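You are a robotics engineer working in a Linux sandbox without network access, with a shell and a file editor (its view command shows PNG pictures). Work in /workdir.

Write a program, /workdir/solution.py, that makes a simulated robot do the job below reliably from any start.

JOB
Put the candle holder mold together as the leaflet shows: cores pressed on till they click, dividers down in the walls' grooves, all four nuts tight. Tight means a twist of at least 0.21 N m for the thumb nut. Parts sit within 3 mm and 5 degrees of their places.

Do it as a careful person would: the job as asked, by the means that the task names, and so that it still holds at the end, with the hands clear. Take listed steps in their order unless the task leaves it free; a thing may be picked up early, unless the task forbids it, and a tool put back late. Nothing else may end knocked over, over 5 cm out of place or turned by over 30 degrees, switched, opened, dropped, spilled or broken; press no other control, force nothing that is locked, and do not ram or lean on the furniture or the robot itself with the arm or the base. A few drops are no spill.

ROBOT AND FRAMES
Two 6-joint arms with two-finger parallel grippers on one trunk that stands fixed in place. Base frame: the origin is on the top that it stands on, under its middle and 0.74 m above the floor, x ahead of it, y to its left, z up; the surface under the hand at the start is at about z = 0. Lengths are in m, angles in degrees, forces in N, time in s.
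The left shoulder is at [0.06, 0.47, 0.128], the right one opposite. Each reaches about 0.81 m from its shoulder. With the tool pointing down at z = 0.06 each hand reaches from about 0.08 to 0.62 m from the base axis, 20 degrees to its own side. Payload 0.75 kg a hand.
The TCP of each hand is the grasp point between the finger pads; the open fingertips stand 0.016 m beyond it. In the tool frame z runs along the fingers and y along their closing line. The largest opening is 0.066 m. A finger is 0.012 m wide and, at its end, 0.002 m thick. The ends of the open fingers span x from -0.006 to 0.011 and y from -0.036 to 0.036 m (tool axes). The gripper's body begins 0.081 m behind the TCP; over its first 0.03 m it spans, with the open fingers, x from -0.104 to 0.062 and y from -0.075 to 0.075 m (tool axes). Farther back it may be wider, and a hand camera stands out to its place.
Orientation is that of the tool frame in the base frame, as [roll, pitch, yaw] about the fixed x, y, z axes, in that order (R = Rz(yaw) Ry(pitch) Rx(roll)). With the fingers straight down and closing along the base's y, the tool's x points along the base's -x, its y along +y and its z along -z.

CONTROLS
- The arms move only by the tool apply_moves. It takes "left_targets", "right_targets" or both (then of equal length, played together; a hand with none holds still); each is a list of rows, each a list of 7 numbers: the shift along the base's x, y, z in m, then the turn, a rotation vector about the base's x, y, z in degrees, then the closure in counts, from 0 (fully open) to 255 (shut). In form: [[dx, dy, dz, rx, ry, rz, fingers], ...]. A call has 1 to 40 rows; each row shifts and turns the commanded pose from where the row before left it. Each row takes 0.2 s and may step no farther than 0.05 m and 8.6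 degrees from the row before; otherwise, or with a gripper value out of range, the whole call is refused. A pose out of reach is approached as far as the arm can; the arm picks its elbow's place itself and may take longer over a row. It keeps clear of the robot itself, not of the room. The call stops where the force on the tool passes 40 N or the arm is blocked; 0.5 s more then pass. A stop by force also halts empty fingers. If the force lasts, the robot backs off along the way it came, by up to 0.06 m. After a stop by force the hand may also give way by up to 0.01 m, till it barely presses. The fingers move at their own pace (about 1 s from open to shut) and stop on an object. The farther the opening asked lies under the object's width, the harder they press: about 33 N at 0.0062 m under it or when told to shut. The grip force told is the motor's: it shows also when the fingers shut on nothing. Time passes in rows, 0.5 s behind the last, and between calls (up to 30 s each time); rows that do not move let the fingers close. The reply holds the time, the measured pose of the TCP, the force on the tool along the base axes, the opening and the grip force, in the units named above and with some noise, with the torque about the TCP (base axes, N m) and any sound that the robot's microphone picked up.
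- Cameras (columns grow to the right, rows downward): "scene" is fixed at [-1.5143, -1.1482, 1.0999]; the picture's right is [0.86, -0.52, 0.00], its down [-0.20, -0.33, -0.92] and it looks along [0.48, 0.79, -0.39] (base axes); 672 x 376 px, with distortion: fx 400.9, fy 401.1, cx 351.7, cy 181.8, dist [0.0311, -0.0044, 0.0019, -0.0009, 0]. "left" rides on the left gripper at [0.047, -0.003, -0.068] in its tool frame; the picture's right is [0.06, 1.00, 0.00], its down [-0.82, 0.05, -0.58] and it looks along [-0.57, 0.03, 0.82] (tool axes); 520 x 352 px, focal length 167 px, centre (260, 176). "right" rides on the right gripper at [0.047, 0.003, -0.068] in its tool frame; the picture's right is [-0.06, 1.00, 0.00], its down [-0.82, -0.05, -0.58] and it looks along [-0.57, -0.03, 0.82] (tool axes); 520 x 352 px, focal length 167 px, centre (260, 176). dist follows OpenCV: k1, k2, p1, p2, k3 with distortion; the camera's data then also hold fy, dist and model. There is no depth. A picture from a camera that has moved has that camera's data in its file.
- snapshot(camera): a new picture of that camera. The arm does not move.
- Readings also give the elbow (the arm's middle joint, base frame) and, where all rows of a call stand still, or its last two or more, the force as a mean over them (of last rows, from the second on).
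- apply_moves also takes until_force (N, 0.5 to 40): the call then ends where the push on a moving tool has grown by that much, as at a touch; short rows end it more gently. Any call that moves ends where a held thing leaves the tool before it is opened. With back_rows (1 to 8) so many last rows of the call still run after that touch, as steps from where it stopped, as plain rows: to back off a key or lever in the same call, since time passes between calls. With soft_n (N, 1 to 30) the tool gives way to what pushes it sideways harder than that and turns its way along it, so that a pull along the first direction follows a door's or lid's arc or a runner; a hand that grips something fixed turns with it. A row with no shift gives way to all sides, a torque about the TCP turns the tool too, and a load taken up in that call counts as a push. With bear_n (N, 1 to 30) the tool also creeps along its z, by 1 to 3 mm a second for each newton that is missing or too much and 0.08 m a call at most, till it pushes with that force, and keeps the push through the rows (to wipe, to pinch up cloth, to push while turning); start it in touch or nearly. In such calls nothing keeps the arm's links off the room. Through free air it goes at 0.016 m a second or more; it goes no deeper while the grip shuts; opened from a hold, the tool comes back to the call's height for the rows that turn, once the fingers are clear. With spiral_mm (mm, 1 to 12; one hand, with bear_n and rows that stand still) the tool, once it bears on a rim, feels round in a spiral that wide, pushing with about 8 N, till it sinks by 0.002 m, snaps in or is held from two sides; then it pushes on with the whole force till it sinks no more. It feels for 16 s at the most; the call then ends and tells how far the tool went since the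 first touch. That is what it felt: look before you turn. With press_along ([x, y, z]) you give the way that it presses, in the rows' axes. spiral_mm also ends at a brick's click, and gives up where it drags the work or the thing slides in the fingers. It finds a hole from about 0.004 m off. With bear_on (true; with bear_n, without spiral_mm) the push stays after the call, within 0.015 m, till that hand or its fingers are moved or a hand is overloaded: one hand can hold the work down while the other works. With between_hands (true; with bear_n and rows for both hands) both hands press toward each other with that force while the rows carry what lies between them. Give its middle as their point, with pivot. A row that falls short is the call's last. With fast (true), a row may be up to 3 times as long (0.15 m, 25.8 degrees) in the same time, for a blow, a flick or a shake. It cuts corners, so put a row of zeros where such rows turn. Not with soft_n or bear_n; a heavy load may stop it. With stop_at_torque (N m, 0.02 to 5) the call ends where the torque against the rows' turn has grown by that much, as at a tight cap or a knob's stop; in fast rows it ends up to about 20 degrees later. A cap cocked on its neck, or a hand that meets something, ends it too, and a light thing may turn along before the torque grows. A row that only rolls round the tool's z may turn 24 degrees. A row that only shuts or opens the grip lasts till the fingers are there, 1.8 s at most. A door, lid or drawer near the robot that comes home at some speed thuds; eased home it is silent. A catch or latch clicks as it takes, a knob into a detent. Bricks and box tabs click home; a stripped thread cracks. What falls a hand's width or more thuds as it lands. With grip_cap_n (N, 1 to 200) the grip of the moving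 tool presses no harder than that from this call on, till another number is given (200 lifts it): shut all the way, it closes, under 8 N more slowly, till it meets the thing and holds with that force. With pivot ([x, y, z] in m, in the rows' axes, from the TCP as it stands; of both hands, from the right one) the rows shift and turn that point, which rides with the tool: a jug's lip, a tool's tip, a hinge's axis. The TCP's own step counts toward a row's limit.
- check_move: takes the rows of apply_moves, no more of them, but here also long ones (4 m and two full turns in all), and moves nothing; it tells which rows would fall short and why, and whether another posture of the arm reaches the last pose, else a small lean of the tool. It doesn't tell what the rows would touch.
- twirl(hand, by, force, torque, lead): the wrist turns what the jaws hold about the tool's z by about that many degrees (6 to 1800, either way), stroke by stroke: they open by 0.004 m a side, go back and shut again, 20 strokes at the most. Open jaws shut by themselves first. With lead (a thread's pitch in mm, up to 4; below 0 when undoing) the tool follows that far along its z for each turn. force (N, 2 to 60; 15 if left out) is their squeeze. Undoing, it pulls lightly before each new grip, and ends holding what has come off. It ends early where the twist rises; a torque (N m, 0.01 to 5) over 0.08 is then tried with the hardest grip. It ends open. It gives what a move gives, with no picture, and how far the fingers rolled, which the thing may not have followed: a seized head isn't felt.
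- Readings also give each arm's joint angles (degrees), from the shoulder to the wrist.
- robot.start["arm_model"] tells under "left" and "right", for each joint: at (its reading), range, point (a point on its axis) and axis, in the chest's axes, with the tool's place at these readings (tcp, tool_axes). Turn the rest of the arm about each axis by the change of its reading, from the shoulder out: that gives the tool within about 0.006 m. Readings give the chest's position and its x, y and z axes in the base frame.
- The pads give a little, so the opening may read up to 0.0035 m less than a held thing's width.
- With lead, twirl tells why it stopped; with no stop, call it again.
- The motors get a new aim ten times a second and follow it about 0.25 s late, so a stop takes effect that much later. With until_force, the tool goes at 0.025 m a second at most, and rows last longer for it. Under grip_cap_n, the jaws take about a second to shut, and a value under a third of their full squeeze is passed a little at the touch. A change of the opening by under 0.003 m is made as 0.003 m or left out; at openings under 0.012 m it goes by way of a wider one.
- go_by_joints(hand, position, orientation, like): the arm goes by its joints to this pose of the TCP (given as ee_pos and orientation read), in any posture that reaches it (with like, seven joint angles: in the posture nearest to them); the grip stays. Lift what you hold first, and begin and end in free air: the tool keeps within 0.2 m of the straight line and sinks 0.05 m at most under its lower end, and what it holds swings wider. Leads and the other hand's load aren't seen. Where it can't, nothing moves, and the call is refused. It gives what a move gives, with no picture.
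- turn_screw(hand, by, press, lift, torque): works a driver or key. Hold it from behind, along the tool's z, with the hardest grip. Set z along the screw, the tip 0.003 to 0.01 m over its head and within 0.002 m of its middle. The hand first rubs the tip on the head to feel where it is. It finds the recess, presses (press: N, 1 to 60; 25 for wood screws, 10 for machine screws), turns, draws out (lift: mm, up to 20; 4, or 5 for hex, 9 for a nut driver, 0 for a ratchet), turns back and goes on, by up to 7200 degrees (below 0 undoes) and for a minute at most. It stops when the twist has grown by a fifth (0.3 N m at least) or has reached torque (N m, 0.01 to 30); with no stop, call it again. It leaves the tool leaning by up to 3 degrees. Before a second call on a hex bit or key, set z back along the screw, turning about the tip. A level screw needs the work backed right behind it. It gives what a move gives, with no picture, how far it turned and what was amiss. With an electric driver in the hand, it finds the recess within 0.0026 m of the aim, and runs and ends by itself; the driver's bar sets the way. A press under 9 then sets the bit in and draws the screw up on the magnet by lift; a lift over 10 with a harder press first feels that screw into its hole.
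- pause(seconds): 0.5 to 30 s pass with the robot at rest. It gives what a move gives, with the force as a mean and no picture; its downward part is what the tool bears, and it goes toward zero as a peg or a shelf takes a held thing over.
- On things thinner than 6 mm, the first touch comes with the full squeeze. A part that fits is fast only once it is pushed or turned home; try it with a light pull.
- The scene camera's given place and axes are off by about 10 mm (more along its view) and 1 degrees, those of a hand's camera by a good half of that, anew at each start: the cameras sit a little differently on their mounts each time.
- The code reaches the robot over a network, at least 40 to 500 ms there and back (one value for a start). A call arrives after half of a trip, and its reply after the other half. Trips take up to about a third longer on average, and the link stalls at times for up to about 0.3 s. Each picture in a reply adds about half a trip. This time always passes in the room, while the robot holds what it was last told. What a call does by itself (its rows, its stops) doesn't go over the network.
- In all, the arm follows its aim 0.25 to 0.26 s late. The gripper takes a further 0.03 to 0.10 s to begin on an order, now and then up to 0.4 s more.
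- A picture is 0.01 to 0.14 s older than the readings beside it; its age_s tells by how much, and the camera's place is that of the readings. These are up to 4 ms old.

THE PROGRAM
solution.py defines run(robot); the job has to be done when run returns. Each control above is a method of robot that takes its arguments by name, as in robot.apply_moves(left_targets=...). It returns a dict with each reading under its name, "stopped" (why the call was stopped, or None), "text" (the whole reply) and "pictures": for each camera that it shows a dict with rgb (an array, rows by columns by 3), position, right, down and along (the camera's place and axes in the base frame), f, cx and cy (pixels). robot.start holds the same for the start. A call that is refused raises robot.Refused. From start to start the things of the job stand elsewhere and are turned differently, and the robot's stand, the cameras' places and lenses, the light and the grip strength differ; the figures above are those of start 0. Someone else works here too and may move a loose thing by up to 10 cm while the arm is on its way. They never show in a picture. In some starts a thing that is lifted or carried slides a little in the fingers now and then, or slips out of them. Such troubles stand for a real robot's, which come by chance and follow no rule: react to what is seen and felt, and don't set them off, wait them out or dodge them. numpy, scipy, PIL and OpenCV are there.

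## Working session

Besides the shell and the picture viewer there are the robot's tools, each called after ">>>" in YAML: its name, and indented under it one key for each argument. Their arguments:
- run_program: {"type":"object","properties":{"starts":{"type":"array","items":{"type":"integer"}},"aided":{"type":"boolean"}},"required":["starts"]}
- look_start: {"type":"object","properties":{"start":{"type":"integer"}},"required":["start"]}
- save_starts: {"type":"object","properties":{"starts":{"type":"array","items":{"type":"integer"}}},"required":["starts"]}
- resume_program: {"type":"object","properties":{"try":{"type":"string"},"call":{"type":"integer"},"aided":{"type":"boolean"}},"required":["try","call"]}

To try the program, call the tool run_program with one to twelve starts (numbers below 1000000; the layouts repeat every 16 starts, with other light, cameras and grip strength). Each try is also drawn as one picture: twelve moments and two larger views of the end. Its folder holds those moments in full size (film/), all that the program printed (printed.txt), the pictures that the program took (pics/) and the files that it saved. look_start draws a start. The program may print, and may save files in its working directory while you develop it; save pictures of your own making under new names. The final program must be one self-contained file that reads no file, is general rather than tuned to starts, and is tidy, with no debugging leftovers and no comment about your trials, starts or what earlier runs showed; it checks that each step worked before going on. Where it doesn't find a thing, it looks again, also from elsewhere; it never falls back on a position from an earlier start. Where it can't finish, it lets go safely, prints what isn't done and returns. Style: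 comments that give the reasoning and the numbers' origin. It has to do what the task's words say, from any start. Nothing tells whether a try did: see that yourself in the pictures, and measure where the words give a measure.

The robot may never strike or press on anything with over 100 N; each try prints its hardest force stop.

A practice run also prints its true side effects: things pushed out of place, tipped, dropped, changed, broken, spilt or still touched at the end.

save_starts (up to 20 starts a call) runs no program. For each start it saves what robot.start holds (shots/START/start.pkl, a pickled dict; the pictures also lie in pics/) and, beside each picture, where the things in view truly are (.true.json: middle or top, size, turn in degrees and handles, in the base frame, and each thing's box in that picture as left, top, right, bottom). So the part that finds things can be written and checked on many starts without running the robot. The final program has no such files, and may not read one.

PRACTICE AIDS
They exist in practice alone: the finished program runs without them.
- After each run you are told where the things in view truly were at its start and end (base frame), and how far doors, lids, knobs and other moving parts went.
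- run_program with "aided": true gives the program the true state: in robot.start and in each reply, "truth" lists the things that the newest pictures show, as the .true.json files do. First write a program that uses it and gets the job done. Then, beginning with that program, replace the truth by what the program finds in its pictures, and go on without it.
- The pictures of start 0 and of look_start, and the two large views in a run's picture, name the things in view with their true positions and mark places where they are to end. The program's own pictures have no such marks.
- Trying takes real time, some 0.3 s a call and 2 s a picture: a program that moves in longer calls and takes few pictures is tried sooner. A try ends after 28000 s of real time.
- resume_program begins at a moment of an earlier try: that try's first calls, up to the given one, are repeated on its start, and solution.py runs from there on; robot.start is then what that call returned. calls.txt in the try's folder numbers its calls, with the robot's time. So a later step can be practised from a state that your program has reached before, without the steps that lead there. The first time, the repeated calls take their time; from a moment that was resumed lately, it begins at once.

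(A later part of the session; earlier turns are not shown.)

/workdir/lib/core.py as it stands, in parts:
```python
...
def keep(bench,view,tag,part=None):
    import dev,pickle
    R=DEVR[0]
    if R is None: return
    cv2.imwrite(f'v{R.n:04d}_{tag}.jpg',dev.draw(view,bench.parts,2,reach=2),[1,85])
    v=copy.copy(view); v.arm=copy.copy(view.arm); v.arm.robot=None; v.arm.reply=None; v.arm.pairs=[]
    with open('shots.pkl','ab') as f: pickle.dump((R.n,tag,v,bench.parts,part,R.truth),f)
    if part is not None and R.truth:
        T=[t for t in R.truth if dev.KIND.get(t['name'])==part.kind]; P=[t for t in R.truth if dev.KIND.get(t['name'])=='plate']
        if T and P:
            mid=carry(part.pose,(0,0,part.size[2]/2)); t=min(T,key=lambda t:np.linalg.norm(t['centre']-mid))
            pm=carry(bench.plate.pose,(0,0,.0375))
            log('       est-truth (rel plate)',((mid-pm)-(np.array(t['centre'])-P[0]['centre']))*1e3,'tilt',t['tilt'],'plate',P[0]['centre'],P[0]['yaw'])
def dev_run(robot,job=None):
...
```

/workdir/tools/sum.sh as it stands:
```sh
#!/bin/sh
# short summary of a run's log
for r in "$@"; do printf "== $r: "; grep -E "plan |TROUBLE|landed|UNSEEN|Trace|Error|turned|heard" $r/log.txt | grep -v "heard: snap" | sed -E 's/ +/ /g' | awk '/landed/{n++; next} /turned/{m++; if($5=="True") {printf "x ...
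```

>>> run_program:
  starts: [32,33,34,35,36,37,38,39,41,42,43,44]
  aided: true

```text
start 32: the program ran to its end; ended at 2464 s after 1357 calls; force stops 0; side effects: none; picture: runs/017_start32/film.png
truly, at the start (base frame, m): mold base plate middle [0.207, -0.013, 0.038], turned 108.0 degrees; grooved mold wall middle [0.295, 0.182, 0.02], turned -177.0 degrees; grooved mold wall middle [0.304, 0.31, 0.02], turned -5.0 degrees; mold divider middle [0.271, -0.255, 0.026], turned -90.0 degrees; mold divider middle [0.307, -0.255, 0.026], turned -90.0 degrees; mold divider middle [0.343, -0.255, 0.026], turned -90.0 degrees; mold divider middle [0.379, -0.255, 0.026], turned -90.0 degrees; round mold core middle [0.41, -0.001, 0.009], turned -30.0 degrees; round mold core middle [0.44, -0.092, 0.009], turned -66.0 degrees; round mold core middle [0.451, -0.343, 0.009], turned 169.0 degrees; thumb nut middle [0.422, -0.172, 0.007], turned -160.0 degrees; thumb nut middle [0.55, -0.283, 0.007], turned 177.0 degrees; thumb nut middle [0.487, -0.197, 0.007], turned 72.0 degrees; thumb nut middle [0.363, -0.325, 0.007], turned 110.0 degrees; poured mosaic piece middle [0.366, 0.456, 0.008], turned -75.0 degrees; poured mosaic piece middle [0.463, 0.456, 0.008], turned -140.0 degrees
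truly, at the end (base frame, m): mold base plate middle [0.208, -0.013, 0.038], turned 101.0 degrees; grooved mold wall middle [0.25, -0.005, 0.037], turned 101.0 degrees; grooved mold wall middle [0.166, -0.022, 0.037], turned -79.0 degrees; mold divider middle [0.188, 0.088, 0.037], turned 11.0 degrees; mold divider middle [0.214, -0.047, 0.037], turned -169.0 degrees; mold divider middle [0.201, 0.02, 0.037], turned -169.0 degrees; mold divider middle [0.228, -0.115, 0.037], turned -169.0 degrees; round mold core middle [0.195, 0.055, 0.026], turned 73.0 degrees; round mold core middle [0.222, -0.081, 0.026], turned -24.0 degrees; round mold core middle [0.208, -0.013, 0.026], turned -143.0 degrees; thumb nut middle [0.191, -0.143, 0.064], turned -119.0 degrees; thumb nut middle [0.226, 0.117, 0.064], turned -111.0 degrees; thumb nut middle [0.143, 0.1, 0.064], turned -161.0 degrees; thumb nut middle [0.274, -0.126, 0.064], turned 123.0 degrees; poured mosaic piece middle [0.26, 0.454, 0.008], turned -120.0 degrees; poured mosaic piece middle [0.366, 0.456, 0.008], turned -75.0 degrees

start 33: the program ran to its end; ended at 1792 s after 963 calls; force stops 0; side effects: none; picture: runs/017_start33/film.png
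truly, at the start (base frame, m): mold base plate middle [0.287, -0.069, 0.038], turned -87.0 degrees; grooved mold wall middle [0.205, 0.147, 0.02], turned -180.0 degrees; grooved mold wall middle [0.387, 0.281, 0.02], turned 174.0 degrees; mold divider middle [0.221, -0.305, 0.026], turned -90.0 degrees; mold divider middle [0.257, -0.305, 0.026], turned -90.0 degrees; mold divider middle [0.293, -0.305, 0.026], turned -90.0 degrees; mold divider middle [0.329, -0.305, 0.026], turned -90.0 degrees; round mold core middle [0.397, 0.072, 0.009], turned 11.0 degrees; round mold core middle [0.41, -0.193, 0.009], turned 99.0 degrees; round mold core middle [0.131, -0.225, 0.009], turned -131.0 degrees; thumb nut middle [0.498, -0.378, 0.007], turned -177.0 degrees; thumb nut middle [0.39, -0.479, 0.007], turned 174.0 degrees; thumb nut middle [0.331, -0.398, 0.007], turned -61.0 degrees; thumb nut middle [0.11, -0.344, 0.007], turned -104.0 degrees; poured mosaic piece middle [0.412, 0.508, 0.008], turned -55.0 degrees; poured mosaic piece middle [0.413, 0.406, 0.008], turned -140.0 degrees
truly, at the end (base frame, m): mold base plate middle [0.414, -0.011, 0.038], turned -34.0 degrees; grooved mold wall middle [0.438, 0.024, 0.037], turned 146.0 degrees; grooved mold wall middle [0.39, -0.047, 0.037], turned -34.0 degrees; mold divider middle [0.5, -0.069, 0.037], turned -124.0 degrees; mold divider middle [0.386, 0.008, 0.037], turned -124.0 degrees; mold divider middle [0.327, 0.045, 0.037], turned 56.0 degrees; round mold core middle [0.357, 0.027, 0.026], turned 35.0 degrees; round mold core middle [0.414, -0.011, 0.026], turned -98.0 degrees; thumb nut middle [0.334, 0.093, 0.067], turned 110.0 degrees; thumb nut middle [0.493, -0.116, 0.064], turned -80.0 degrees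; thumb nut middle [0.541, -0.045, 0.064], turned 42.0 degrees; thumb nut middle [0.287, 0.022, 0.064], turned 140.0 degrees; poured mosaic piece middle [0.21, 0.404, 0.008], turned -120.0 degrees; poured mosaic piece middle [0.316, 0.406, 0.008], turned -75.0 degrees; poured mosaic piece middle [0.21, 0.505, 0.008], turned -20.0 degrees; poured mosaic piece middle [0.413, 0.406, 0.008], turned -140.0 degrees

start 34: the program ran to its end; ended at 1566 s after 752 calls; force stops 0; side effects: none; picture: runs/017_start34/film.png
truly, at the start (base frame, m): mold base plate middle [0.189, 0.044, 0.038], turned 80.0 degrees; grooved mold wall middle [0.339, 0.265, 0.02], turned 178.0 degrees; grooved mold wall middle [0.435, 0.343, 0.02], turned -1.0 degrees; mold divider middle [0.221, -0.205, 0.026], turned -90.0 degrees; mold divider middle [0.257, -0.205, 0.026], turned -90.0 degrees; mold divider middle [0.293, -0.205, 0.026], turned -90.0 degrees; mold divider middle [0.329, -0.205, 0.026], turned -90.0 degrees; round mold core middle [0.429, 0.422, 0.009], turned -136.0 degrees; round mold core middle [0.354, -0.067, 0.009], turned 105.0 degrees; round mold core middle [0.343, 0.205, 0.009], turned 74.0 degrees; thumb nut middle [0.42, 0.024, 0.007], turned 124.0 degrees; thumb nut middle [0.2, -0.283, 0.007], turned 71.0 degrees; thumb nut middle [0.444, -0.367, 0.007], turned 90.0 degrees; large mixing cup middle [0.57, -0.44, 0.054], turned 131.0 degrees; leaflet middle [0.576, -0.004, 0.133], turned -90.0 degrees; large mixing cup middle [0.62, -0.36, 0.054], turned -86.0 degrees
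truly, at the end (base frame, m): mold base plate middle [0.188, 0.044, 0.038], turned 80.0 degrees; grooved mold wall middle [0.231, 0.036, 0.037], turned 80.0 degrees; grooved mold wall middle [0.147, 0.052, 0.037], turned -101.0 degrees; mold divider middle [0.171, -0.058, 0.037], turned 170.0 degrees; mold divider middle [0.195, 0.077, 0.037], turned -10.0 degrees; mold divider middle [0.208, 0.145, 0.037], turned -10.0 degrees; mold divider middle [0.182, 0.011, 0.037], turned 170.0 degrees; round mold core middle [0.201, 0.112, 0.026], turned -74.0 degrees; round mold core middle [0.188, 0.044, 0.026], turned 61.0 degrees; thumb nut middle [0.169, 0.174, 0.064], turned -160.0 degrees; thumb nut middle [0.208, -0.086, 0.064], turned 70.0 degrees; thumb nut middle [0.253, 0.158, 0.064], turned -176.0 degrees; poured mosaic piece middle [0.21, 0.504, 0.008], turned -120.0 degrees; poured mosaic piece middle [0.316, 0.506, 0.008], turned -75.0 degrees; poured mosaic piece middle [0.21, 0.605, 0.008], turned -20.0 degrees; poured mosaic piece middle [0.317, 0.607, 0.008], turned -50.0 degrees

start 35: the program ran to its end; ended at 1823 s after 799 calls; force stops 0; side effects: none; picture: runs/017_start35/film.png
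truly, at the start (base frame, m): mold base plate middle [0.257, -0.045, 0.038], turned 99.0 degrees; grooved mold wall middle [0.323, 0.15, 0.02], turned 177.0 degrees; grooved mold wall middle [0.233, 0.314, 0.02], turned -149.0 degrees; mold divider middle [0.271, -0.255, 0.026], turned -90.0 degrees; mold divider middle [0.307, -0.255, 0.026], turned -90.0 degrees; mold divider middle [0.343, -0.255, 0.026], turned -90.0 degrees; mold divider middle [0.379, -0.255, 0.026], turned -90.0 degrees; round mold core middle [0.418, -0.04, 0.009], turned 60.0 degrees; round mold core middle [0.441, -0.269, 0.009], turned 36.0 degrees; round mold core middle [0.404, -0.116, 0.009], turned 13.0 degrees; thumb nut middle [0.517, -0.316, 0.007], turned 111.0 degrees; thumb nut middle [0.261, -0.458, 0.007], turned -155.0 degrees; thumb nut middle [0.445, -0.346, 0.007], turned 42.0 degrees; thumb nut middle [0.227, -0.329, 0.007], turned 136.0 degrees; poured mosaic piece middle [0.366, 0.456, 0.008], turned -75.0 degrees; poured mosaic piece middle [0.463, 0.456, 0.008], turned -140.0 degrees
truly, at the end (base frame, m): mold base plate middle [0.256, -0.046, 0.038], turned 98.0 degrees; grooved mold wall middle [0.299, -0.041, 0.037], turned 98.0 degrees; grooved mold wall middle [0.214, -0.053, 0.037], turned -82.0 degrees; mold divider middle [0.272, -0.149, 0.037], turned -172.0 degrees; mold divider middle [0.261, -0.081, 0.037], turned -172.0 degrees; mold divider middle [0.25, -0.013, 0.037], turned -172.0 degrees; mold divider middle [0.242, 0.056, 0.037], turned 8.0 degrees; round mold core middle [0.247, 0.022, 0.026], turned -145.0 degrees; round mold core middle [0.266, -0.115, 0.026], turned -44.0 degrees; round mold core middle [0.256, -0.046, 0.026], turned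 28.0 degrees; thumb nut middle [0.281, 0.082, 0.064], turned 173.0 degrees; thumb nut middle [0.315, -0.163, 0.064], turned -103.0 degrees; thumb nut middle [0.197, 0.071, 0.064], turned -127.0 degrees; thumb nut middle [0.231, -0.175, 0.064], turned 178.0 degrees; poured mosaic piece middle [0.26, 0.454, 0.008], turned -120.0 degrees; poured mosaic piece middle [0.366, 0.456, 0.008], turned -75.0 degrees

start 36: the program ran to its end; ended at 1301 s after 754 calls; force stops 0; side effects: none; picture: runs/017_start36/film.png
truly, at the start (base frame, m): mold base plate middle [0.226, 0.068, 0.038], turned -11.0 degrees; grooved mold wall middle [0.332, 0.239, 0.02], turned -159.0 degrees; grooved mold wall middle [0.452, 0.377, 0.02], turned -169.0 degrees; mold divider middle [0.271, -0.205, 0.026], turned -90.0 degrees; mold divider middle [0.307, -0.205, 0.026], turned -90.0 degrees; mold divider middle [0.343, -0.205, 0.026], turned -90.0 degrees; mold divider middle [0.379, -0.205, 0.026], turned -90.0 degrees; round mold core middle [0.42, -0.149, 0.009], turned 88.0 degrees; round mold core middle [0.476, 0.093, 0.009], turned 35.0 degrees; round mold core middle [0.242, -0.118, 0.009], turned 0.0 degrees; thumb nut middle [0.141, -0.24, 0.007], turned 79.0 degrees; thumb nut middle [0.514, -0.233, 0.007], turned -30.0 degrees; thumb nut middle [0.399, -0.308, 0.007], turned -117.0 degrees; thumb nut middle [0.408, -0.401, 0.007], turned -21.0 degrees; poured mosaic piece middle [0.366, 0.506, 0.008], turned -75.0 degrees; poured mosaic piece middle [0.463, 0.506, 0.008], turned -140.0 degrees
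truly, at the end (base frame, m): mold base plate middle [0.239, -0.099, 0.038], turned 49.0 degrees; grooved mold wall middle [0.272, -0.127, 0.037], turned 49.0 degrees; grooved mold wall middle [0.207, -0.071, 0.037], turned -131.0 degrees; mold divider middle [0.171, -0.177, 0.037], turned -41.0 degrees; mold divider middle [0.217, -0.126, 0.037], turned -40.0 degrees; mold divider middle [0.308, -0.022, 0.037], turned 139.0 degrees; mold divider middle [0.263, -0.074, 0.037], turned -41.0 degrees; round mold core middle [0.285, -0.047, 0.026], turned -27.0 degrees; round mold core middle [0.239, -0.099, 0.026], turned -135.0 degrees; round mold core middle [0.194, -0.151, 0.026], turned -50.0 degrees; thumb nut middle [0.353, -0.034, 0.064], turned -139.0 degrees; thumb nut middle [0.514, -0.233, 0.007], turned -30.0 degrees; thumb nut middle [0.19, -0.22, 0.064], turned -107.0 degrees; thumb nut middle [0.408, -0.401, 0.007], turned -21.0 degrees; poured mosaic piece middle [0.26, 0.504, 0.008], turned -120.0 degrees; poured mosaic piece middle [0.366, 0.506, 0.008], turned -75.0 degrees

start 37: the program ran to its end; ended at 1426 s after 692 calls; force stops 0; side effects: none; picture: runs/017_start37/film.png
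truly, at the start (base frame, m): mold base plate middle [0.33, -0.01, 0.038], turned -91.0 degrees; grooved mold wall middle [0.358, 0.218, 0.02], turned -177.0 degrees; grooved mold wall middle [0.413, 0.314, 0.02], turned -174.0 degrees; mold divider middle [0.271, -0.255, 0.026], turned -90.0 degrees; mold divider middle [0.307, -0.255, 0.026], turned -90.0 degrees; mold divider middle [0.343, -0.255, 0.026], turned -90.0 degrees; mold divider middle [0.379, -0.255, 0.026], turned -90.0 degrees; round mold core middle [0.469, 0.078, 0.009], turned 5.0 degrees; round mold core middle [0.476, 0.012, 0.009], turned -31.0 degrees; round mold core middle [0.484, 0.154, 0.009], turned -160.0 degrees; thumb nut middle [0.33, -0.365, 0.007], turned -37.0 degrees; thumb nut middle [0.47, -0.227, 0.007], turned -17.0 degrees; thumb nut middle [0.418, -0.395, 0.007], turned 80.0 degrees; thumb nut middle [0.185, -0.058, 0.007], turned 51.0 degrees; leaflet middle [0.638, -0.059, 0.133], turned -91.0 degrees
truly, at the end (base frame, m): mold base plate middle [0.329, -0.008, 0.038], turned -91.0 degrees; grooved mold wall middle [0.372, -0.01, 0.037], turned 89.0 degrees; grooved mold wall middle [0.287, -0.008, 0.037], turned -91.0 degrees; mold divider middle [0.328, -0.043, 0.037], turned 179.0 degrees; mold divider middle [0.332, 0.094, 0.037], turned -1.0 degrees; mold divider middle [0.33, 0.026, 0.037], turned -1.0 degrees; mold divider middle [0.328, -0.112, 0.037], turned 179.0 degrees; round mold core middle [0.33, 0.061, 0.026], turned 118.0 degrees; round mold core middle [0.328, -0.077, 0.026], turned -105.0 degrees; round mold core middle [0.329, -0.008, 0.026], turned 62.0 degrees; thumb nut middle [0.285, -0.132, 0.064], turned 11.0 degrees; thumb nut middle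 [0.374, 0.115, 0.064], turned 59.0 degrees; thumb nut middle [0.289, 0.116, 0.064], turned -99.0 degrees; thumb nut middle [0.37, -0.133, 0.064], turned 59.0 degrees; poured mosaic piece middle [0.26, 0.454, 0.008], turned -120.0 degrees; poured mosaic piece middle [0.366, 0.456, 0.008], turned -75.0 degrees

start 38: the program ran to its end; ended at 1883 s after 1204 calls; force stops 0; side effects: none; picture: runs/017_start38/film.png
truly, at the start (base frame, m): mold base plate middle [0.321, 0.018, 0.038], turned -83.0 degrees; grooved mold wall middle [0.394, 0.21, 0.02], turned -177.0 degrees; grooved mold wall middle [0.388, 0.304, 0.02], turned 8.0 degrees; mold divider middle [0.271, -0.255, 0.026], turned -90.0 degrees; mold divider middle [0.307, -0.255, 0.026], turned -90.0 degrees; mold divider middle [0.343, -0.255, 0.026], turned -90.0 degrees; mold divider middle [0.379, -0.255, 0.026], turned -90.0 degrees; round mold core middle [0.446, 0.116, 0.009], turned -32.0 degrees; round mold core middle [0.53, -0.33, 0.009], turned 150.0 degrees; round mold core middle [0.463, -0.033, 0.009], turned 114.0 degrees; thumb nut middle [0.093, -0.186, 0.007], turned -155.0 degrees; thumb nut middle [0.443, -0.167, 0.007], turned 114.0 degrees; thumb nut middle [0.198, -0.073, 0.007], turned 87.0 degrees; thumb nut middle [0.269, -0.457, 0.007], turned -40.0 degrees; leaflet middle [0.621, -0.038, 0.133], turned -88.0 degrees; large mixing cup middle [0.62, -0.49, 0.054], turned 131.0 degrees
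truly, at the end (base frame, m): mold base plate middle [0.294, 0.015, 0.038], turned -95.0 degrees; grooved mold wall middle [0.337, 0.012, 0.037], turned 85.0 degrees; grooved mold wall middle [0.251, 0.019, 0.037], turned -95.0 degrees; mold divider middle [0.286, -0.088, 0.037], turned 175.0 degrees; mold divider middle [0.298, 0.05, 0.037], turned -5.0 degrees; mold divider middle [0.302, 0.119, 0.037], turned -5.0 degrees; mold divider middle [0.292, -0.019, 0.037], turned 175.0 degrees; round mold core middle [0.3, 0.084, 0.026], turned -53.0 degrees; round mold core middle [0.288, -0.054, 0.026], turned 158.0 degrees; round mold core middle [0.294, 0.015, 0.026], turned -152.0 degrees; thumb nut middle [0.241, -0.105, 0.064], turned 177.0 degrees; thumb nut middle [0.443, -0.167, 0.007], turned 114.0 degrees; thumb nut middle [0.198, -0.073, 0.007], turned 87.0 degrees; thumb nut middle [0.326, -0.112, 0.064], turned 12.0 degrees; poured mosaic piece middle [0.26, 0.454, 0.008], turned -120.0 degrees; poured mosaic piece middle [0.366, 0.456, 0.008], turned -75.0 degrees

start 39: the program ran to its end; ended at 1787 s after 893 calls; force stops 0; side effects: none; picture: runs/017_start39/film.png
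truly, at the start (base frame, m): mold base plate middle [0.364, -0.036, 0.038], turned -99.0 degrees; grooved mold wall middle [0.231, 0.154, 0.02], turned -2.0 degrees; grooved mold wall middle [0.525, 0.297, 0.02], turned -169.0 degrees; mold divider middle [0.271, -0.255, 0.026], turned -90.0 degrees; mold divider middle [0.307, -0.255, 0.026], turned -90.0 degrees; mold divider middle [0.343, -0.255, 0.026], turned -90.0 degrees; mold divider middle [0.379, -0.255, 0.026], turned -90.0 degrees; round mold core middle [0.214, -0.099, 0.009], turned -179.0 degrees; round mold core middle [0.498, 0.21, 0.009], turned -63.0 degrees; thumb nut middle [0.493, 0.094, 0.007], turned 158.0 degrees; thumb nut middle [0.486, -0.219, 0.007], turned 45.0 degrees; thumb nut middle [0.357, -0.386, 0.007], turned 121.0 degrees; leaflet middle [0.634, -0.02, 0.133], turned -90.0 degrees; large mixing cup middle [0.62, -0.49, 0.054], turned 131.0 degrees; large mixing cup middle [0.67, -0.41, 0.054], turned -86.0 degrees
truly, at the end (base frame, m): mold base plate middle [0.427, -0.069, 0.038], turned -83.0 degrees; grooved mold wall middle [0.384, -0.073, 0.037], turned -83.0 degrees; grooved mold wall middle [0.468, -0.063, 0.037], turned 97.0 degrees; mold divider middle [0.431, -0.103, 0.037], turned -173.0 degrees; mold divider middle [0.413, 0.034, 0.037], turned 7.0 degrees; mold divider middle [0.438, -0.171, 0.037], turned -173.0 degrees; round mold core middle [0.435, -0.137, 0.026], turned -164.0 degrees; round mold core middle [0.418, 0.0, 0.026], turned 40.0 degrees; thumb nut middle [0.37, 0.049, 0.064], turned -150.0 degrees; thumb nut middle [0.454, 0.059, 0.068], turned 94.0 degrees; thumb nut middle [0.399, -0.197, 0.064], turned 151.0 degrees; thumb nut middle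 [0.484, -0.187, 0.064], turned 175.0 degrees; poured mosaic piece middle [0.26, 0.454, 0.008], turned -120.0 degrees; poured mosaic piece middle [0.366, 0.456, 0.008], turned -75.0 degrees; poured mosaic piece middle [0.26, 0.555, 0.008], turned -20.0 degrees; poured mosaic piece middle [0.462, 0.558, 0.008], turned -55.0 degrees

start 41: the program ran to its end; ended at 1756 s after 884 calls; force stops 0; side effects: none; picture: runs/017_start41/film.png
truly, at the start (base frame, m): mold base plate middle [0.319, -0.002, 0.038], turned -84.0 degrees; grooved mold wall middle [0.287, 0.289, 0.02], turned -180.0 degrees; grooved mold wall middle [0.369, 0.391, 0.02], turned 178.0 degrees; mold divider middle [0.221, -0.205, 0.026], turned -90.0 degrees; mold divider middle [0.257, -0.205, 0.026], turned -90.0 degrees; mold divider middle [0.293, -0.205, 0.026], turned -90.0 degrees; mold divider middle [0.329, -0.205, 0.026], turned -90.0 degrees; round mold core middle [0.433, 0.225, 0.009], turned -140.0 degrees; round mold core middle [0.393, -0.219, 0.009], turned 148.0 degrees; round mold core middle [0.442, -0.104, 0.009], turned 46.0 degrees; thumb nut middle [0.292, -0.351, 0.007], turned 90.0 degrees; thumb nut middle [0.1, -0.076, 0.007], turned 176.0 degrees; thumb nut middle [0.147, -0.304, 0.007], turned 68.0 degrees; thumb nut middle [0.4, -0.309, 0.007], turned -26.0 degrees; poured mosaic piece middle [0.413, 0.506, 0.008], turned -140.0 degrees; poured mosaic piece middle [0.316, 0.506, 0.008], turned -75.0 degrees
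truly, at the end (base frame, m): mold base plate middle [0.319, 0.003, 0.038], turned -83.0 degrees; grooved mold wall middle [0.277, -0.002, 0.037], turned -83.0 degrees; grooved mold wall middle [0.362, 0.009, 0.037], turned 97.0 degrees; mold divider middle [0.333, -0.099, 0.037], turned -173.0 degrees; mold divider middle [0.316, 0.038, 0.037], turned 7.0 degrees; mold divider middle [0.306, 0.106, 0.037], turned 7.0 degrees; mold divider middle [0.323, -0.031, 0.037], turned -173.0 degrees; round mold core middle [0.311, 0.072, 0.026], turned -71.0 degrees; round mold core middle [0.328, -0.065, 0.026], turned 71.0 degrees; round mold core middle [0.319, 0.003, 0.026], turned -76.0 degrees; thumb nut middle [0.376, -0.115, 0.064], turned 146.0 degrees; thumb nut middle [0.262, 0.121, 0.064], turned 151.0 degrees; thumb nut middle [0.292, -0.125, 0.064], turned 82.0 degrees; thumb nut middle [0.347, 0.131, 0.064], turned 103.0 degrees; poured mosaic piece middle [0.21, 0.504, 0.008], turned -120.0 degrees; poured mosaic piece middle [0.316, 0.506, 0.008], turned -75.0 degrees

start 42: the program ran to its end; ended at 442 s after 240 calls; force stops 0; side effects: none; picture: runs/017_start42/film.png
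truly, at the start (base frame, m): mold base plate middle [0.306, 0.067, 0.038], turned -85.0 degrees; grooved mold wall middle [0.35, 0.276, 0.02], turned -176.0 degrees; grooved mold wall middle [0.314, 0.349, 0.02], turned -170.0 degrees; mold divider middle [0.221, -0.205, 0.026], turned -90.0 degrees; mold divider middle [0.257, -0.205, 0.026], turned -90.0 degrees; mold divider middle [0.293, -0.205, 0.026], turned -90.0 degrees; mold divider middle [0.329, -0.205, 0.026], turned -90.0 degrees; round mold core middle [0.425, 0.168, 0.009], turned -99.0 degrees; round mold core middle [0.426, -0.128, 0.009], turned -151.0 degrees; round mold core middle [0.44, -0.335, 0.009], turned -104.0 degrees; thumb nut middle [0.327, -0.123, 0.007], turned -122.0 degrees; thumb nut middle [0.45, -0.222, 0.007], turned -74.0 degrees; thumb nut middle [0.431, 0.079, 0.007], turned 165.0 degrees; thumb nut middle [0.377, -0.311, 0.007], turned 177.0 degrees; large mixing cup middle [0.62, -0.36, 0.054], turned -86.0 degrees; large mixing cup middle [0.57, -0.44, 0.054], turned 131.0 degrees
truly, at the end (base frame, m): mold base plate middle [0.305, 0.066, 0.038], turned -86.0 degrees; grooved mold wall middle [0.347, 0.07, 0.037], turned 95.0 degrees; grooved mold wall middle [0.32, 0.33, 0.011], turned -179.0 degrees; mold divider middle [0.221, -0.205, 0.026], turned -90.0 degrees; mold divider middle [0.257, -0.205, 0.026], turned -90.0 degrees; mold divider middle [0.293, -0.205, 0.026], turned -90.0 degrees; mold divider middle [0.329, -0.205, 0.026], turned -90.0 degrees; round mold core middle [0.305, 0.066, 0.026], turned -81.0 degrees; round mold core middle [0.31, -0.003, 0.026], turned 138.0 degrees; round mold core middle [0.3, 0.135, 0.026], turned -4.0 degrees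; thumb nut middle [0.327, -0.123, 0.007], turned -122.0 degrees; thumb nut middle [0.431, 0.079, 0.007], turned 165.0 degrees; thumb nut middle [0.377, -0.311, 0.007], turned 177.0 degrees; poured mosaic piece middle [0.21, 0.504, 0.008], turned -120.0 degrees; poured mosaic piece middle [0.316, 0.506, 0.008], turned -75.0 degrees; poured mosaic piece middle [0.21, 0.605, 0.008], turned -20.0 degrees

start 43: the program ran to its end; ended at 1906 s after 947 calls; force stops 0; side effects: none; picture: runs/017_start43/film.png
truly, at the start (base frame, m): mold base plate middle [0.31, 0.082, 0.038], turned 96.0 degrees; grooved mold wall middle [0.414, 0.112, 0.02], turned 90.0 degrees; grooved mold wall middle [0.207, 0.287, 0.02], turned -172.0 degrees; mold divider middle [0.221, -0.205, 0.026], turned -90.0 degrees; mold divider middle [0.257, -0.205, 0.026], turned -90.0 degrees; mold divider middle [0.293, -0.205, 0.026], turned -90.0 degrees; mold divider middle [0.329, -0.205, 0.026], turned -90.0 degrees; round mold core middle [0.299, 0.389, 0.009], turned 120.0 degrees; round mold core middle [0.165, -0.006, 0.009], turned 136.0 degrees; round mold core middle [0.368, -0.147, 0.009], turned 1.0 degrees; thumb nut middle [0.064, -0.122, 0.007], turned 139.0 degrees; thumb nut middle [0.454, -0.167, 0.007], turned -131.0 degrees; thumb nut middle [0.335, -0.305, 0.007], turned 114.0 degrees; thumb nut middle [0.164, -0.238, 0.007], turned 172.0 degrees; large mixing cup middle [0.57, -0.44, 0.054], turned 131.0 degrees; large mixing cup middle [0.62, -0.36, 0.054], turned -86.0 degrees
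truly, at the end (base frame, m): mold base plate middle [0.303, 0.079, 0.038], turned 94.0 degrees; grooved mold wall middle [0.346, 0.082, 0.037], turned 94.0 degrees; grooved mold wall middle [0.26, 0.075, 0.037], turned -86.0 degrees; mold divider middle [0.311, -0.024, 0.037], turned -176.0 degrees; mold divider middle [0.296, 0.181, 0.037], turned 4.0 degrees; mold divider middle [0.301, 0.113, 0.037], turned 4.0 degrees; mold divider middle [0.306, 0.045, 0.037], turned 4.0 degrees; round mold core middle [0.298, 0.148, 0.026], turned 63.0 degrees; round mold core middle [0.303, 0.079, 0.026], turned 146.0 degrees; round mold core middle [0.308, 0.01, 0.026], turned 49.0 degrees; thumb nut middle [0.354, -0.042, 0.064], turned 149.0 degrees; thumb nut middle [0.336, 0.206, 0.064], turned -107.0 degrees; thumb nut middle [0.269, -0.048, 0.064], turned 159.0 degrees; thumb nut middle [0.251, 0.2, 0.064], turned 170.0 degrees; poured mosaic piece middle [0.21, 0.504, 0.008], turned -120.0 degrees; poured mosaic piece middle [0.316, 0.506, 0.008], turned -75.0 degrees

start 44: the program ran to its end; ended at 1534 s after 823 calls; force stops 0; side effects: none; picture: runs/017_start44/film.png
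truly, at the start (base frame, m): mold base plate middle [0.28, 0.026, 0.038], turned -90.0 degrees; grooved mold wall middle [0.267, 0.247, 0.02], turned 168.0 degrees; grooved mold wall middle [0.345, 0.398, 0.02], turned -175.0 degrees; mold divider middle [0.221, -0.205, 0.026], turned -90.0 degrees; mold divider middle [0.257, -0.205, 0.026], turned -90.0 degrees; mold divider middle [0.293, -0.205, 0.026], turned -90.0 degrees; mold divider middle [0.329, -0.205, 0.026], turned -90.0 degrees; round mold core middle [0.387, 0.156, 0.009], turned -87.0 degrees; round mold core middle [0.406, -0.129, 0.009], turned -30.0 degrees; round mold core middle [0.391, -0.053, 0.009], turned 69.0 degrees; thumb nut middle [0.165, 0.017, 0.007], turned 116.0 degrees; thumb nut middle [0.406, -0.202, 0.007], turned -109.0 degrees; thumb nut middle [0.178, -0.327, 0.007], turned -112.0 degrees; thumb nut middle [0.299, -0.314, 0.007], turned 23.0 degrees; poured mosaic piece middle [0.413, 0.506, 0.008], turned -140.0 degrees; poured mosaic piece middle [0.316, 0.506, 0.008], turned -75.0 degrees
truly, at the end (base frame, m): mold base plate middle [0.27, 0.035, 0.038], turned -94.0 degrees; grooved mold wall middle [0.227, 0.038, 0.037], turned -94.0 degrees; grooved mold wall middle [0.313, 0.032, 0.037], turned 86.0 degrees; mold divider middle [0.269, 0.001, 0.037], turned 176.0 degrees; mold divider middle [0.278, 0.138, 0.037], turned -4.0 degrees; mold divider middle [0.273, 0.07, 0.037], turned -4.0 degrees; mold divider middle [0.263, -0.067, 0.037], turned 176.0 degrees; round mold core middle [0.27, 0.035, 0.026], turned -26.0 degrees; round mold core middle [0.266, -0.034, 0.026], turned -58.0 degrees; round mold core middle [0.275, 0.104, 0.026], turned 82.0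 degrees; thumb nut middle [0.165, 0.017, 0.007], turned 116.0 degrees; thumb nut middle [0.406, -0.202, 0.007], turned -109.0 degrees; thumb nut middle [0.305, -0.092, 0.064], turned -96.0 degrees; thumb nut middle [0.22, -0.086, 0.064], turned 53.0 degrees; poured mosaic piece middle [0.21, 0.504, 0.008], turned -120.0 degrees; poured mosaic piece middle [0.316, 0.506, 0.008], turned -75.0 degrees
```

```bash
cd /workdir; sh tools/sum.sh runs/017_* | cut -c1-200
```

```text
== runs/017_start32: cR:x2 cR:x1 cR:x2 wL:x1 wL:x1 dR:x1 dR:x1 dR:x1 dR:x1 nR:x1 s8 nR:x3 s13 nR:x3 s8 
   [894] TROUBLE the left arm stopped: stopped in row 10 (left hand): the held thing left the tool; the commanded pose is n x0 s5 nR:x1 s11  x0 s0
== runs/017_start33: cR:x1 cR:x1 cL:x1 wL:x1 wL:x2 dR:x1 dR:x2 dR:x1 dR:x1 nR:x1 s8 nR:x1 s8 
   [550] TROUBLE the right arm stopped: stopped in row 16 (right hand): the held thing left the tool; the commanded pose is x0 s2 nR:x1 s7 
   [792] TROUBLE the left arm stopped: stopped in row 23 (left hand): the held thing left the tool; the commanded pose is n x0 s2 nR:x1 s4 
   [937] TROUBLE the nut is not where its stud was 
   [963] UNSEEN wall [0.438, 0.024, 0.037] tilt 0 yaw 146.0 
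   [963] UNSEEN wall [0.39, -0.047, 0.037] tilt 0 yaw -34.0 
   [963] UNSEEN divider [0.5, -0.069, 0.037] tilt 0 yaw -124.0 
   [963] UNSEEN divider [0.443, -0.03, 0.037] tilt 0 yaw -124.0 
   [963] UNSEEN divider [0.386, 0.008, 0.037] tilt 0 yaw -124.0 
   [963] UNSEEN divider [0.327, 0.045, 0.037] tilt 0 yaw 56.0 
   [963] UNSEEN core [0.357, 0.027, 0.026] tilt 0 yaw 35.0 
   [963] UNSEEN core [0.471, -0.05, 0.026] tilt 0 yaw 174.0 
   [963] UNSEEN core [0.414, -0.011, 0.026] tilt 0 yaw -98.0 
   [963] UNSEEN nut [0.334, 0.093, 0.067] tilt 0 yaw 110.0 
   [963] UNSEEN nut [0.493, -0.116, 0.064] tilt 0 yaw -80.0 
   [963] UNSEEN nut [0.541, -0.045, 0.064] tilt 0 yaw 42.0  x0 s0
== runs/017_start34: cR:x1 cL:x1 cL:x1 wL:x1 wL:
   [138] TROUBLE the wall is not where it was wL:x1 dR:x1 dR:x1 dR(relay):dL:x1 dR(relay):dL:x1 nR:x1 s7 nR:x1 s8 nL:x1 s7 nR:x1 s7  x0 s0
== runs/017_start35: cR:x2 cR:x1 cR:
   [98] TROUBLE the core is not where it was cL:x1 wL:x1 wL:x2 dR:x1 dR:x2 dR:x2 dR:x5 nR:x1 s7 nR:x2 s8 nR:x1 s8 nR:x2 s7  x0 s0
== runs/017_start36: 
   [48] UNSEEN divider [0.379, -0.205, 0.026] tilt 0 yaw -90.0 cL:x1 cR:x1 cR:x1 wL:x1 wL:x1 dR:x2 dR:x2 dR:x1 
   [236] TROUBLE no loose divider is in sight dR:x1 nR:x1 s24 
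   [571] TROUBLE the nut does not run down its thread x0 s2 nR:x2 s7 
   [728] TROUBLE the nut is not where its stud was  x0 s0
== runs/017_start37: cL:x1 cL:x1 cL:x3 wL:x1 wL:x1 dR:x1 dR:x3 dR:x1 dR(relay):dL:x1 nR:x1 s8 nR:x1 s8 nR:x1 s7 nR:x3 s7  x0 s0
== runs/017_start38: cL:x1 cR:x1 cR:x1 wL:x1 wL:x1 dR:x1 dR:x1 dR:x2 dR(relay):dL:x1 nR:x2 s9 nR:x1 s9 
   [654] TROUBLE the right arm stopped: stopped in row 13 (right hand): the held thing left the tool; the commanded pose is s7 
   [904] TROUBLE the right arm stopped: stopped in row 15 (right hand): the held thing left the tool; the commanded pose is s6 
   [1178] TROUBLE the right arm stopped: stopped in row 9 (right hand): the held thing left the tool; the commanded pose is  x0 s0
== runs/017_start39: cR:x1 cR:x3 cL:x1 wL:x2 wL:x1 dR:x1 dR:x2 dR:x1 dR(relay):dL:x1 nR:x1 s7 
   [431] TROUBLE the right arm stopped: stopped in row 9 (right hand): the held thing left the tool; the commanded pose is  x0 s1 nR:x1 s8 nL:x1 s9 nR:x4 s3 
   [843] TROUBLE the nut is not where its stud was 
   [869] TROUBLE no hand has room to turn the nut  x0 s0
== runs/017_start41: 
   [48] UNSEEN wall [0.369, 0.391, 0.02] tilt 0 yaw 178.0 
   [48] UNSEEN nut [0.147, -0.304, 0.007] tilt 0 yaw 68.0 cR:x1 cR:x2 cL:x1 wL:x1 
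   [138] TROUBLE no loose wall is in sight wL:x1 dR:x1 dR:x2 dR:x1 dR(relay):dL:x1 nR:x3 s8 nR:x2 s7 
   [537] TROUBLE the right arm stopped: stopped in row 16 (right hand): the held thing left the tool; the commanded pose is x0 s1 nL:x3 s8 nR:x2 s9  x0 s0
== runs/017_start42: cL:x1 cR:x5 cR:x1 wL:
   [141] TROUBLE the left arm stopped: stopped in row 11 (left hand): the held thing left the tool; the commanded pose is n 
   [167] UNSEEN wall [0.32, 0.33, 0.011] tilt 90 yaw -179.0 wL:x1 
   [190] TROUBLE no loose wall is in sight 
   [216] UNSEEN wall [0.32, 0.33, 0.011] tilt 90 yaw -179.0 
   [216] TROUBLE no loose wall is in sight 
   [240] UNSEEN wall [0.32, 0.33, 0.011] tilt 90 yaw -179.0  x0 s0
== runs/017_start43: cL:x1 cL:x2 cR:x1 wL:x1 wL:x1 dR:x4 dR:x7 dR(relay):dL:x1 dR(relay):dL:x1 nR:x1 s8 nR:x1 s8 nR(relay):nL:x2 s8 nR(relay):
   [810] TROUBLE the nut is not where it was nR(relay):nL:x1 s7  x0 s0
== runs/017_start44: cR:x2 cL:x1 cR:x2 wL:x1 wL:x1 dR:x1 dR:x2 dR:x1 dR(relay):
   [248] TROUBLE the right arm stopped: stopped in row 6 (right hand): the held thing left the tool; the commanded pose is  dR(relay):dL:x1 nR:x2 s8 
   [491] TROUBLE the right arm stopped: stopped in row 15 (right hand): the held thing left the tool; the commanded pose is x0 s1 nR:x1 s11 
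   [797] TROUBLE the right arm stopped: stopped in row 13 (right hand): the held thing left the tool; the commanded pose is  x0 s0
```

```bash
cd /workdir && sed -n '/\[261\]/,$p' runs/017_start36/log.txt | grep -E "wrench|gripped|turned|twist|est-truth|nut nut|TROUBLE" | sed -E 's/ +/ /g; s/est-truth \(rel plate\)//; s/stopped in row.*//' | cut -c1-150 | head -95
```

```text
(no output)
```

```bash
cd /workdir && sed -n '/wrench/,$p' runs/017_start36/log.txt | grep -E "wrench|gripped|turned|twist|est-truth|nut nut|TROUBLE" | sed -E 's/ +/ /g; s/est-truth \(rel plate\)//; s/stopped in row.*//' | cut -c1-150 | head -80
```

```text
[303] wrench left 150.0 50.0
[307] nut nut [0.4 0.26 8.19] [ 0.03 0.2 180. ] 52/55 sd [0.09 0.25 0.49] 
[307]  [ 0.23 -1.53 1.98] tilt 0 plate [0.226, 0.067, 0.038] -11.0
[309] gripped left tcp [101.67 50.66 81.25] err [ 0.11 -0.7 1.85] F [1.1 0. 0.8] op 28.4 t 594.8
[311] turned True False False [0.16, 0.01, 0.05] left tcp [101.87 50.17 80.94] F [-0.6 1. 5.8] op 28.4 t 598.4
[315] nut nut [0.51 0.06 7.73] [ 0.01 0.42 180. ] 49/54 sd [0.08 0.22 0.32] 
[315]  [ 0.45 -2.97 1.2 ] tilt 0 plate [0.226, 0.067, 0.038] -11.0
[317] gripped left tcp [101.2 49.46 83.82] err [ 0.76 0.44 -1.16] F [-1.1 2.1 1.3] op 27.7 t 605.9
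[319] turned True False False [0.02, -0.01, 0.09] left tcp [100.59 50.44 83.44] F [-0.7 2.1 7.6] op 27.7 t 609.4
[323] nut nut [0.44 0.23 7.69] [ 0.1 0.32 180. ] 46/54 sd [0.08 0.22 0.32] 
[323]  [ 0.5 -3.09 0.87] tilt 0 plate [0.226, 0.067, 0.038] -11.0
[325] gripped left tcp [101.28 49.66 82.94] err [ 0.18 -0.08 -0.53] F [-0.6 0.2 1.5] op 28.1 t 617.0
[327] turned True False False [0.05, 0.0, 0.05] left tcp [100.96 50.61 81.58] F [-0.1 1.3 6.8] op 27.7 t 621.7
[331] nut nut [ 0.74 -0.4 6.65] [ 0.09 0.11 180. ] 49/54 sd [0.08 0.21 0.31] 
[331]  [ 0.44 -2.86 1.72] tilt 0 plate [0.226, 0.067, 0.038] -11.0
[333] gripped left tcp [101.91 51.09 79.78] err [ 0.13 -2.27 2.03] F [-1.1 -0.3 0.7] op 28.4 t 629.3
[335] turned True False False [0.08, -0.04, 0.03] left tcp [102.38 49.75 79.54] F [ 0.1 -2.9 4.1] op 28.4 t 633.7
[339] nut nut [ 0.45 -0.16 6.41] [ 0.08 0.38 180. ] 47/54 sd [0.08 0.22 0.32] 
[339]  [ 0.43 -2.65 0.78] tilt 0 plate [0.226, 0.067, 0.038] -11.0
[341] gripped left tcp [101.49 50.56 82.02] err [ 0.53 -0.85 -0.78] F [-0.2 0.8 0.4] op 28.1 t 641.5
[343] turned True False False [0.0, -0.02, 0.05] left tcp [101.58 50.25 81.64] F [-0.7 0. 6.1] op 28.1 t 645.9
[347] nut nut [ 0.52 -0.3 5.95] [ 0.11 -0.23 -180. ] 51/54 sd [0.08 0.22 0.32] 
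[347]  [ 0.45 -2.81 0.51] tilt 0 plate [0.226, 0.067, 0.038] -11.0
[349] gripped left tcp [100.87 49.15 81.94] err [ 0.83 0.55 -0.81] F [-0.1 1.6 -1.1] op 27.7 t 653.4
[351] turned True False False [-0.03, -0.06, 0.09] left tcp [100.38 50.84 81.33] F [0.1 3.4 5.1] op 27.7 t 657.8
[355] nut nut [ 0.64 -0.03 5.85] [ 0.09 0.22 180. ] 48/54 sd [0.08 0.21 0.31] 
[355]  [ 0.48 -2.96 1.08] tilt 0 plate [0.226, 0.067, 0.038] -11.0
[357] gripped left tcp [100.97 49.25 81.94] err [ 0.92 0.51 -1. ] F [-0.9 -0.6 0.1] op 28.4 t 665.3
[359] turned True False False [-0.1, 0.06, 0.06] left tcp [100.67 50.83 81.55] F [0.1 3.6 2. ] op 28.4 t 669.3
[363] nut nut [ 0.63 -0.07 5.47] [ 0.04 0.38 180. ] 49/54 sd [0.09 0.22 0.33] 
[363]  [ 0.42 -2.62 0.94] tilt 0 plate [0.226, 0.067, 0.038] -11.0
[365] gripped left tcp [100.55 47.85 78.73] err [1.52 1.66 1.74] F [ 0. -1.4 -0.1] op 28.1 t 677.2
[367] turned True False False [0.03, 0.01, 0.11] left tcp [99.07 50.74 78.18] F [-1.3 7.8 8.6] op 28.1 t 681.5
[371] nut nut [0.58 0.06 5.09] [ 0.09 0.3 180. ] 48/54 sd [0.08 0.22 0.31] 
[371]  [ 0.52 -3.41 0.48] tilt 0 plate [0.226, 0.066, 0.038] -11.0
[373] gripped left tcp [101.07 48.68 79.4 ] err [0.94 0.53 0.42] F [-1.7 -1.3 0.1] op 27.7 t 689.3
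[375] turned True False False [0.02, -0.07, 0.07] left tcp [100.67 49.86 79.1 ] F [-0.8 1.7 4.7] op 27.7 t 692.9
[379] nut nut [0.53 0.39 4.91] [ 0.04 -0.28 -180. ] 49/54 sd [0.08 0.22 0.32] 
[379]  [ 0.49 -2.12 1.18] tilt 0 plate [0.226, 0.067, 0.038] -11.0
[381] gripped left tcp [100.76 48.86 81.23] err [ 1.19 1.11 -1.7 ] F [-0.3 1.4 0.5] op 28.1 t 700.4
[383] turned True False False [-0.02, 0.01, 0.03] left tcp [100.07 50.64 80.72] F [-0.5 3.2 4.7] op 28.1 t 704.0
[387] nut nut [ 0.52 -0.15 4.56] [ 0.15 0.23 180. ] 48/54 sd [0.08 0.21 0.33] 
[387]  [ 0.51 -2.27 0.96] tilt 0 plate [0.226, 0.067, 0.038] -11.0
[389] gripped left tcp [100.96 49.35 79.42] err [ 1.02 -0.47 -0.2 ] F [-0.6 0.1 0.4] op 28.4 t 711.6
[391] turned True False False [0.03, 0.03, 0.08] left tcp [100.67 50.45 79.22] F [0.3 0.5 5.3] op 28.4 t 715.1
[395] nut nut [ 0.57 -0.52 3.7 ] [ 0.01 0.1 180. ] 31/38 sd [0.11 0.42 0.68] 
[395]  [ 0.44 -2.11 0.45] tilt 0 plate [0.226, 0.067, 0.038] -11.0
[397] gripped left tcp [101.28 49.58 79.7 ] err [ 0.66 -0.44 -0.89] F [-1. 0. 0.3] op 27.7 t 722.8
[399] turned True False False [0.06, -0.08, 0.09] left tcp [100.78 50.08 79.59] F [-0.1 1.2 3.4] op 27.7 t 726.4
[403] nut nut [ 0.31 -0.28 3.47] [ 0.02 0.16 180. ] 32/38 sd [0.1 0.43 0.7 ] 
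[403]  [ 0.39 -1.56 0.73] tilt 0 plate [0.226, 0.067, 0.038] -11.0
[405] gripped left tcp [101.67 50.67 78.21] err [ 0.18 -0.9 -0.02] F [1.6 0.2 0.4] op 28.1 t 734.1
[407] turned True False False [0.01, -0.03, 0.03] left tcp [102.36 50.08 77.72] F [-0.3 -2.2 1.1] op 28.1 t 738.0
[411] nut nut [ 0.51 -0.55 3.04] [ 0.02 -0.13 -180. ] 31/38 sd [0.09 0.43 0.69] 
[411]  [ 0.4 -2.48 0.57] tilt 0 plate [0.226, 0.067, 0.038] -11.0
[412] gripped left tcp [100.96 50.07 78.2 ] err [ 0.57 -0.25 -0.16] F [-0.9 0. 0.2] op 28.4 t 744.2
[414] turned True False False [0.03, 0.0, 0.06] left tcp [100.67 50.78 77.68] F [-0.8 1.9 2.8] op 28.4 t 747.7
[418] nut nut [ 0.47 -0.51 2.84] [ 0.04 -0.05 -180. ] 32/39 sd [0.09 0.43 0.69] 
[418]  [ 0.27 -1.84 -0.01] tilt 0 plate [0.226, 0.067, 0.038] -11.0
[419] gripped left tcp [101.18 50.29 78.08] err [ 0.61 -0.7 -0.21] F [ 0.2 -0.4 -0.9] op 28.1 t 754.0
[421] turned True False False [-0.02, -0.11, 0.07] left tcp [101.08 50.79 77.68] F [ 1. -0.3 0.3] op 28.1 t 757.5
[425] nut nut [0.39 0.19 2.65] [ 0.03 -0.09 -180. ] 30/39 sd [0.09 0.44 0.69] 
[425]  [ 0.27 -1.81 0.83] tilt 0 plate [0.226, 0.067, 0.038] -12.0
[427] gripped left tcp [100.85 50.16 77.93] err [ 0.93 0.83 -0.59] F [-0.4 0. -0.6] op 27.7 t 765.3
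[429] turned True False False [0.01, 0.05, 0.07] left tcp [100.55 51.36 77.42] F [-0.3 2.6 5.7] op 27.7 t 768.9
[433] nut nut [ 0.52 -0.16 2.24] [ 0.01 -0.05 -180. ] 30/38 sd [0.1 0.42 0.69] 
[433]  [ 0.37 -2.5 0.61] tilt 0 plate [0.226, 0.067, 0.038] -12.0
[435] gripped left tcp [101.37 50.9 77.89] err [ 0.71 -0.41 -0.67] F [-0.8 -0.1 -0.2] op 28.4 t 776.5
[437] turned True False False [0.02, -0.02, 0.08] left tcp [101.36 50.79 77.6 ] F [ 1.1 -1.1 3.5] op 28.4 t 781.0
[441] nut nut [ 0.55 -0.46 1.79] [ 0.02 -0.01 180. ] 33/38 sd [0.09 0.42 0.69] 
[441]  [ 0.28 -1.75 0.31] tilt 0 plate [0.226, 0.067, 0.038] -12.0
[443] gripped left tcp [100.73 49.76 76.82] err [ 1.17 0.28 -0.11] F [-1.1 -2.2 0.3] op 27.7 t 788.0
[446] twist 50.0 [-0.07, 0.0, 0.07] 0.0277
[446] turned True True False [-0.07, 0.0, 0.07] left tcp [100.05 51.35 76.3 ] F [-0.8 4.4 1.3] op 27.7 t 796.5
[450] nut nut [0.48 0.48 1.61] [ 0.01 -0.1 -180. ] 30/39 sd [0.11 0.42 0.68] 
[450]  [ 0.23 -1.47 0.82] tilt 0 plate [0.226, 0.067, 0.038] -12.0
[452] gripped left tcp [101.38 50.59 78.48] err [ 0.68 0.35 -2.12] F [-1.2 3.9 -0.1] op 27.1 t 803.4
[455] twist 50.1 [-0.13, 0.0, 0.09] 0.0271
[455] turned True True False [-0.13, 0.0, 0.09] left tcp [101.39 50.7 78.17] F [-0.2 0.2 -0.3] op 27.1 t 814.1
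[459] nut nut [0.47 0.61 1.57] [ 0.02 0.01 180. ] 35/40 sd [0.09 0.42 0.68] 
```

```bash
cd /workdir && f(){ sed -E 's/ +/ /g; s/est-truth \(rel plate\)//; s/; the commanded.*//; s/stopped in row//' | cut -c1-140; }; awk -F'[][]' '$2>=700' runs/017_start36/log.txt | grep -E "wrench|gripped|turned|twist|est-truth|TROUBLE|< " | f | tail -22; echo; awk -F'[][]' '$2>=470 && $2<=494' runs/017_start44/log.txt | grep -E "wrench|gripped|turned|twist|est-truth|nut nut|TROUBLE|< " | f; echo;  awk -F'[][]' '$2>=915 && $2<=937' runs/017_start33/log.txt | grep -E "wrench|gripped|turned|twist|est-truth|nut nut|TROUBLE|< " | f
```

```text
[702]  [0.8 1.16 1.54] tilt 0 plate [0.226, 0.068, 0.038] -12.0
[704] gripped left tcp [344.01 0.51 81.38] err [ 0.87 1.34 -3.38] F [-1.2 1. 0.4] op 28.1 t 1202.8
[706] turned True False False [-0.04, -0.07, 0.07] left tcp [346.62 2.74 78.18] F [ 0.6 -1.3 0.5] op 27.7 t 1211.2
[710]  [1.76 2.83 1.34] tilt 0 plate [0.226, 0.069, 0.038] -12.0
[712] gripped left tcp [344.63 4.73 78.98] err [ 0.6 -1.72 -2.18] F [-0.9 2.4 3.6] op 28.4 t 1220.5
[714] turned True False False [0.02, -0.07, 0.08] left tcp [344.42 4.54 77.54] F [-1.5 2.9 1.1] op 28.4 t 1227.6
[718]  [1.51 2.32 1.06] tilt 0 plate [0.226, 0.069, 0.038] -12.0
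[720] gripped left tcp [344.61 3.53 73.86] err [0.43 0.01 2.47] F [ 1. -1.3 2.1] op 28.1 t 1237.0
[724] twist -159.6 [-0.12, -0.06, 0.06] 0.0281
[724] turned True True False [-0.12, -0.06, 0.06] left tcp [345.21 3.84 72.66] F [-1.8 2.4 -0.7] op 28.1 t 1257.6
[728]  [ -0.49 -131.68 1.07] tilt 0 plate [0.239, -0.099, 0.038] 49.0
[728] TROUBLE the nut is not where its stud was

[471] twist -140.1 [0.2, 0.04, 0.14] 0.0279
[473] twist -137.8 [0.15, -0.01, 0.15] 0.0278
[475] twist -135.7 [-0.05, 0.04, 0.01] 0.0275
[477] twist -133.8 [-0.09, -0.08, 0.06] 0.0273
[479] twist -132.2 [0.02, 0.11, 0.12] 0.0272
[481] twist -130.3 [-0.01, 0.05, 0.18] 0.0271
[483] twist -128.3 [-0.09, 0.02, 0.26] 0.0271
[485] twist -126.5 [0.21, 0.04, 0.27] 0.0272
[487] twist -124.6 [0.32, 0.04, 0.34] 0.0273
[489] twist -122.5 [0.35, 0.0, 0.35] 0.0273
[491] < apply_moves  15 (right hand): the held thing left the tool
[491] TROUBLE the right arm stopped:  15 (right hand): the held thing left the tool

[915] gripped left tcp [325.91 52.98 82.64] err [-0.3 2.98 -1.95] F [-1.2 0.4 0.6] op 27.6 t 1704.0
[917] turned True False False [0.02, 0.03, 0.05] left tcp [326.83 55.21 79.54] F [-0.1 -0.9 -0.2] op 27.6 t 1711.5
[921] nut nut [0.06 0.6 4.94] [ 0.5 0.17 -180. ] 42/55 sd [0.19 0.1 0.28] 
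[921]  [-0.76 -0.3 0.86] tilt 0 plate [0.289, -0.07, 0.038] -89.0
[923] gripped left tcp [325.62 56.73 78.65] err [ 0.53 -1.09 1.41] F [-1.2 0.8 -0.9] op 28.3 t 1721.2
[925] turned True False False [-0.04, -0.04, 0.03] left tcp [325.12 56.59 77.17] F [-1.2 1.6 2.1] op 28.3 t 1727.8
[929] nut nut [0.31 0.62 3.75] [ 0.08 -0.02 -180. ] 28/38 sd [0.33 0.13 0.58] 
[929]  [-0.79 -0.29 1.13] tilt 0 plate [0.289, -0.07, 0.038] -89.0
[931] gripped left tcp [326.01 53.38 80.54] err [ 0.15 2.4 -1.87] F [ 0.2 -1.2 3.2] op 27.6 t 1737.8
[933] turned True False False [-0.17, 0.04, 0.09] left tcp [326.95 55.08 76.93] F [ 1.4 -1.4 -0.4] op 27.6 t 1746.5
[937] nut nut [0.76 0.13 5.33] [ 0.04 0.01 180. ] 2/46 sd [0.75 0.73 1.46] BAD
[937]  [117.2 18.72 0.95] tilt 0 plate [0.423, -0.025, 0.038] -35.0
[937] TROUBLE the nut is not where its stud was
```

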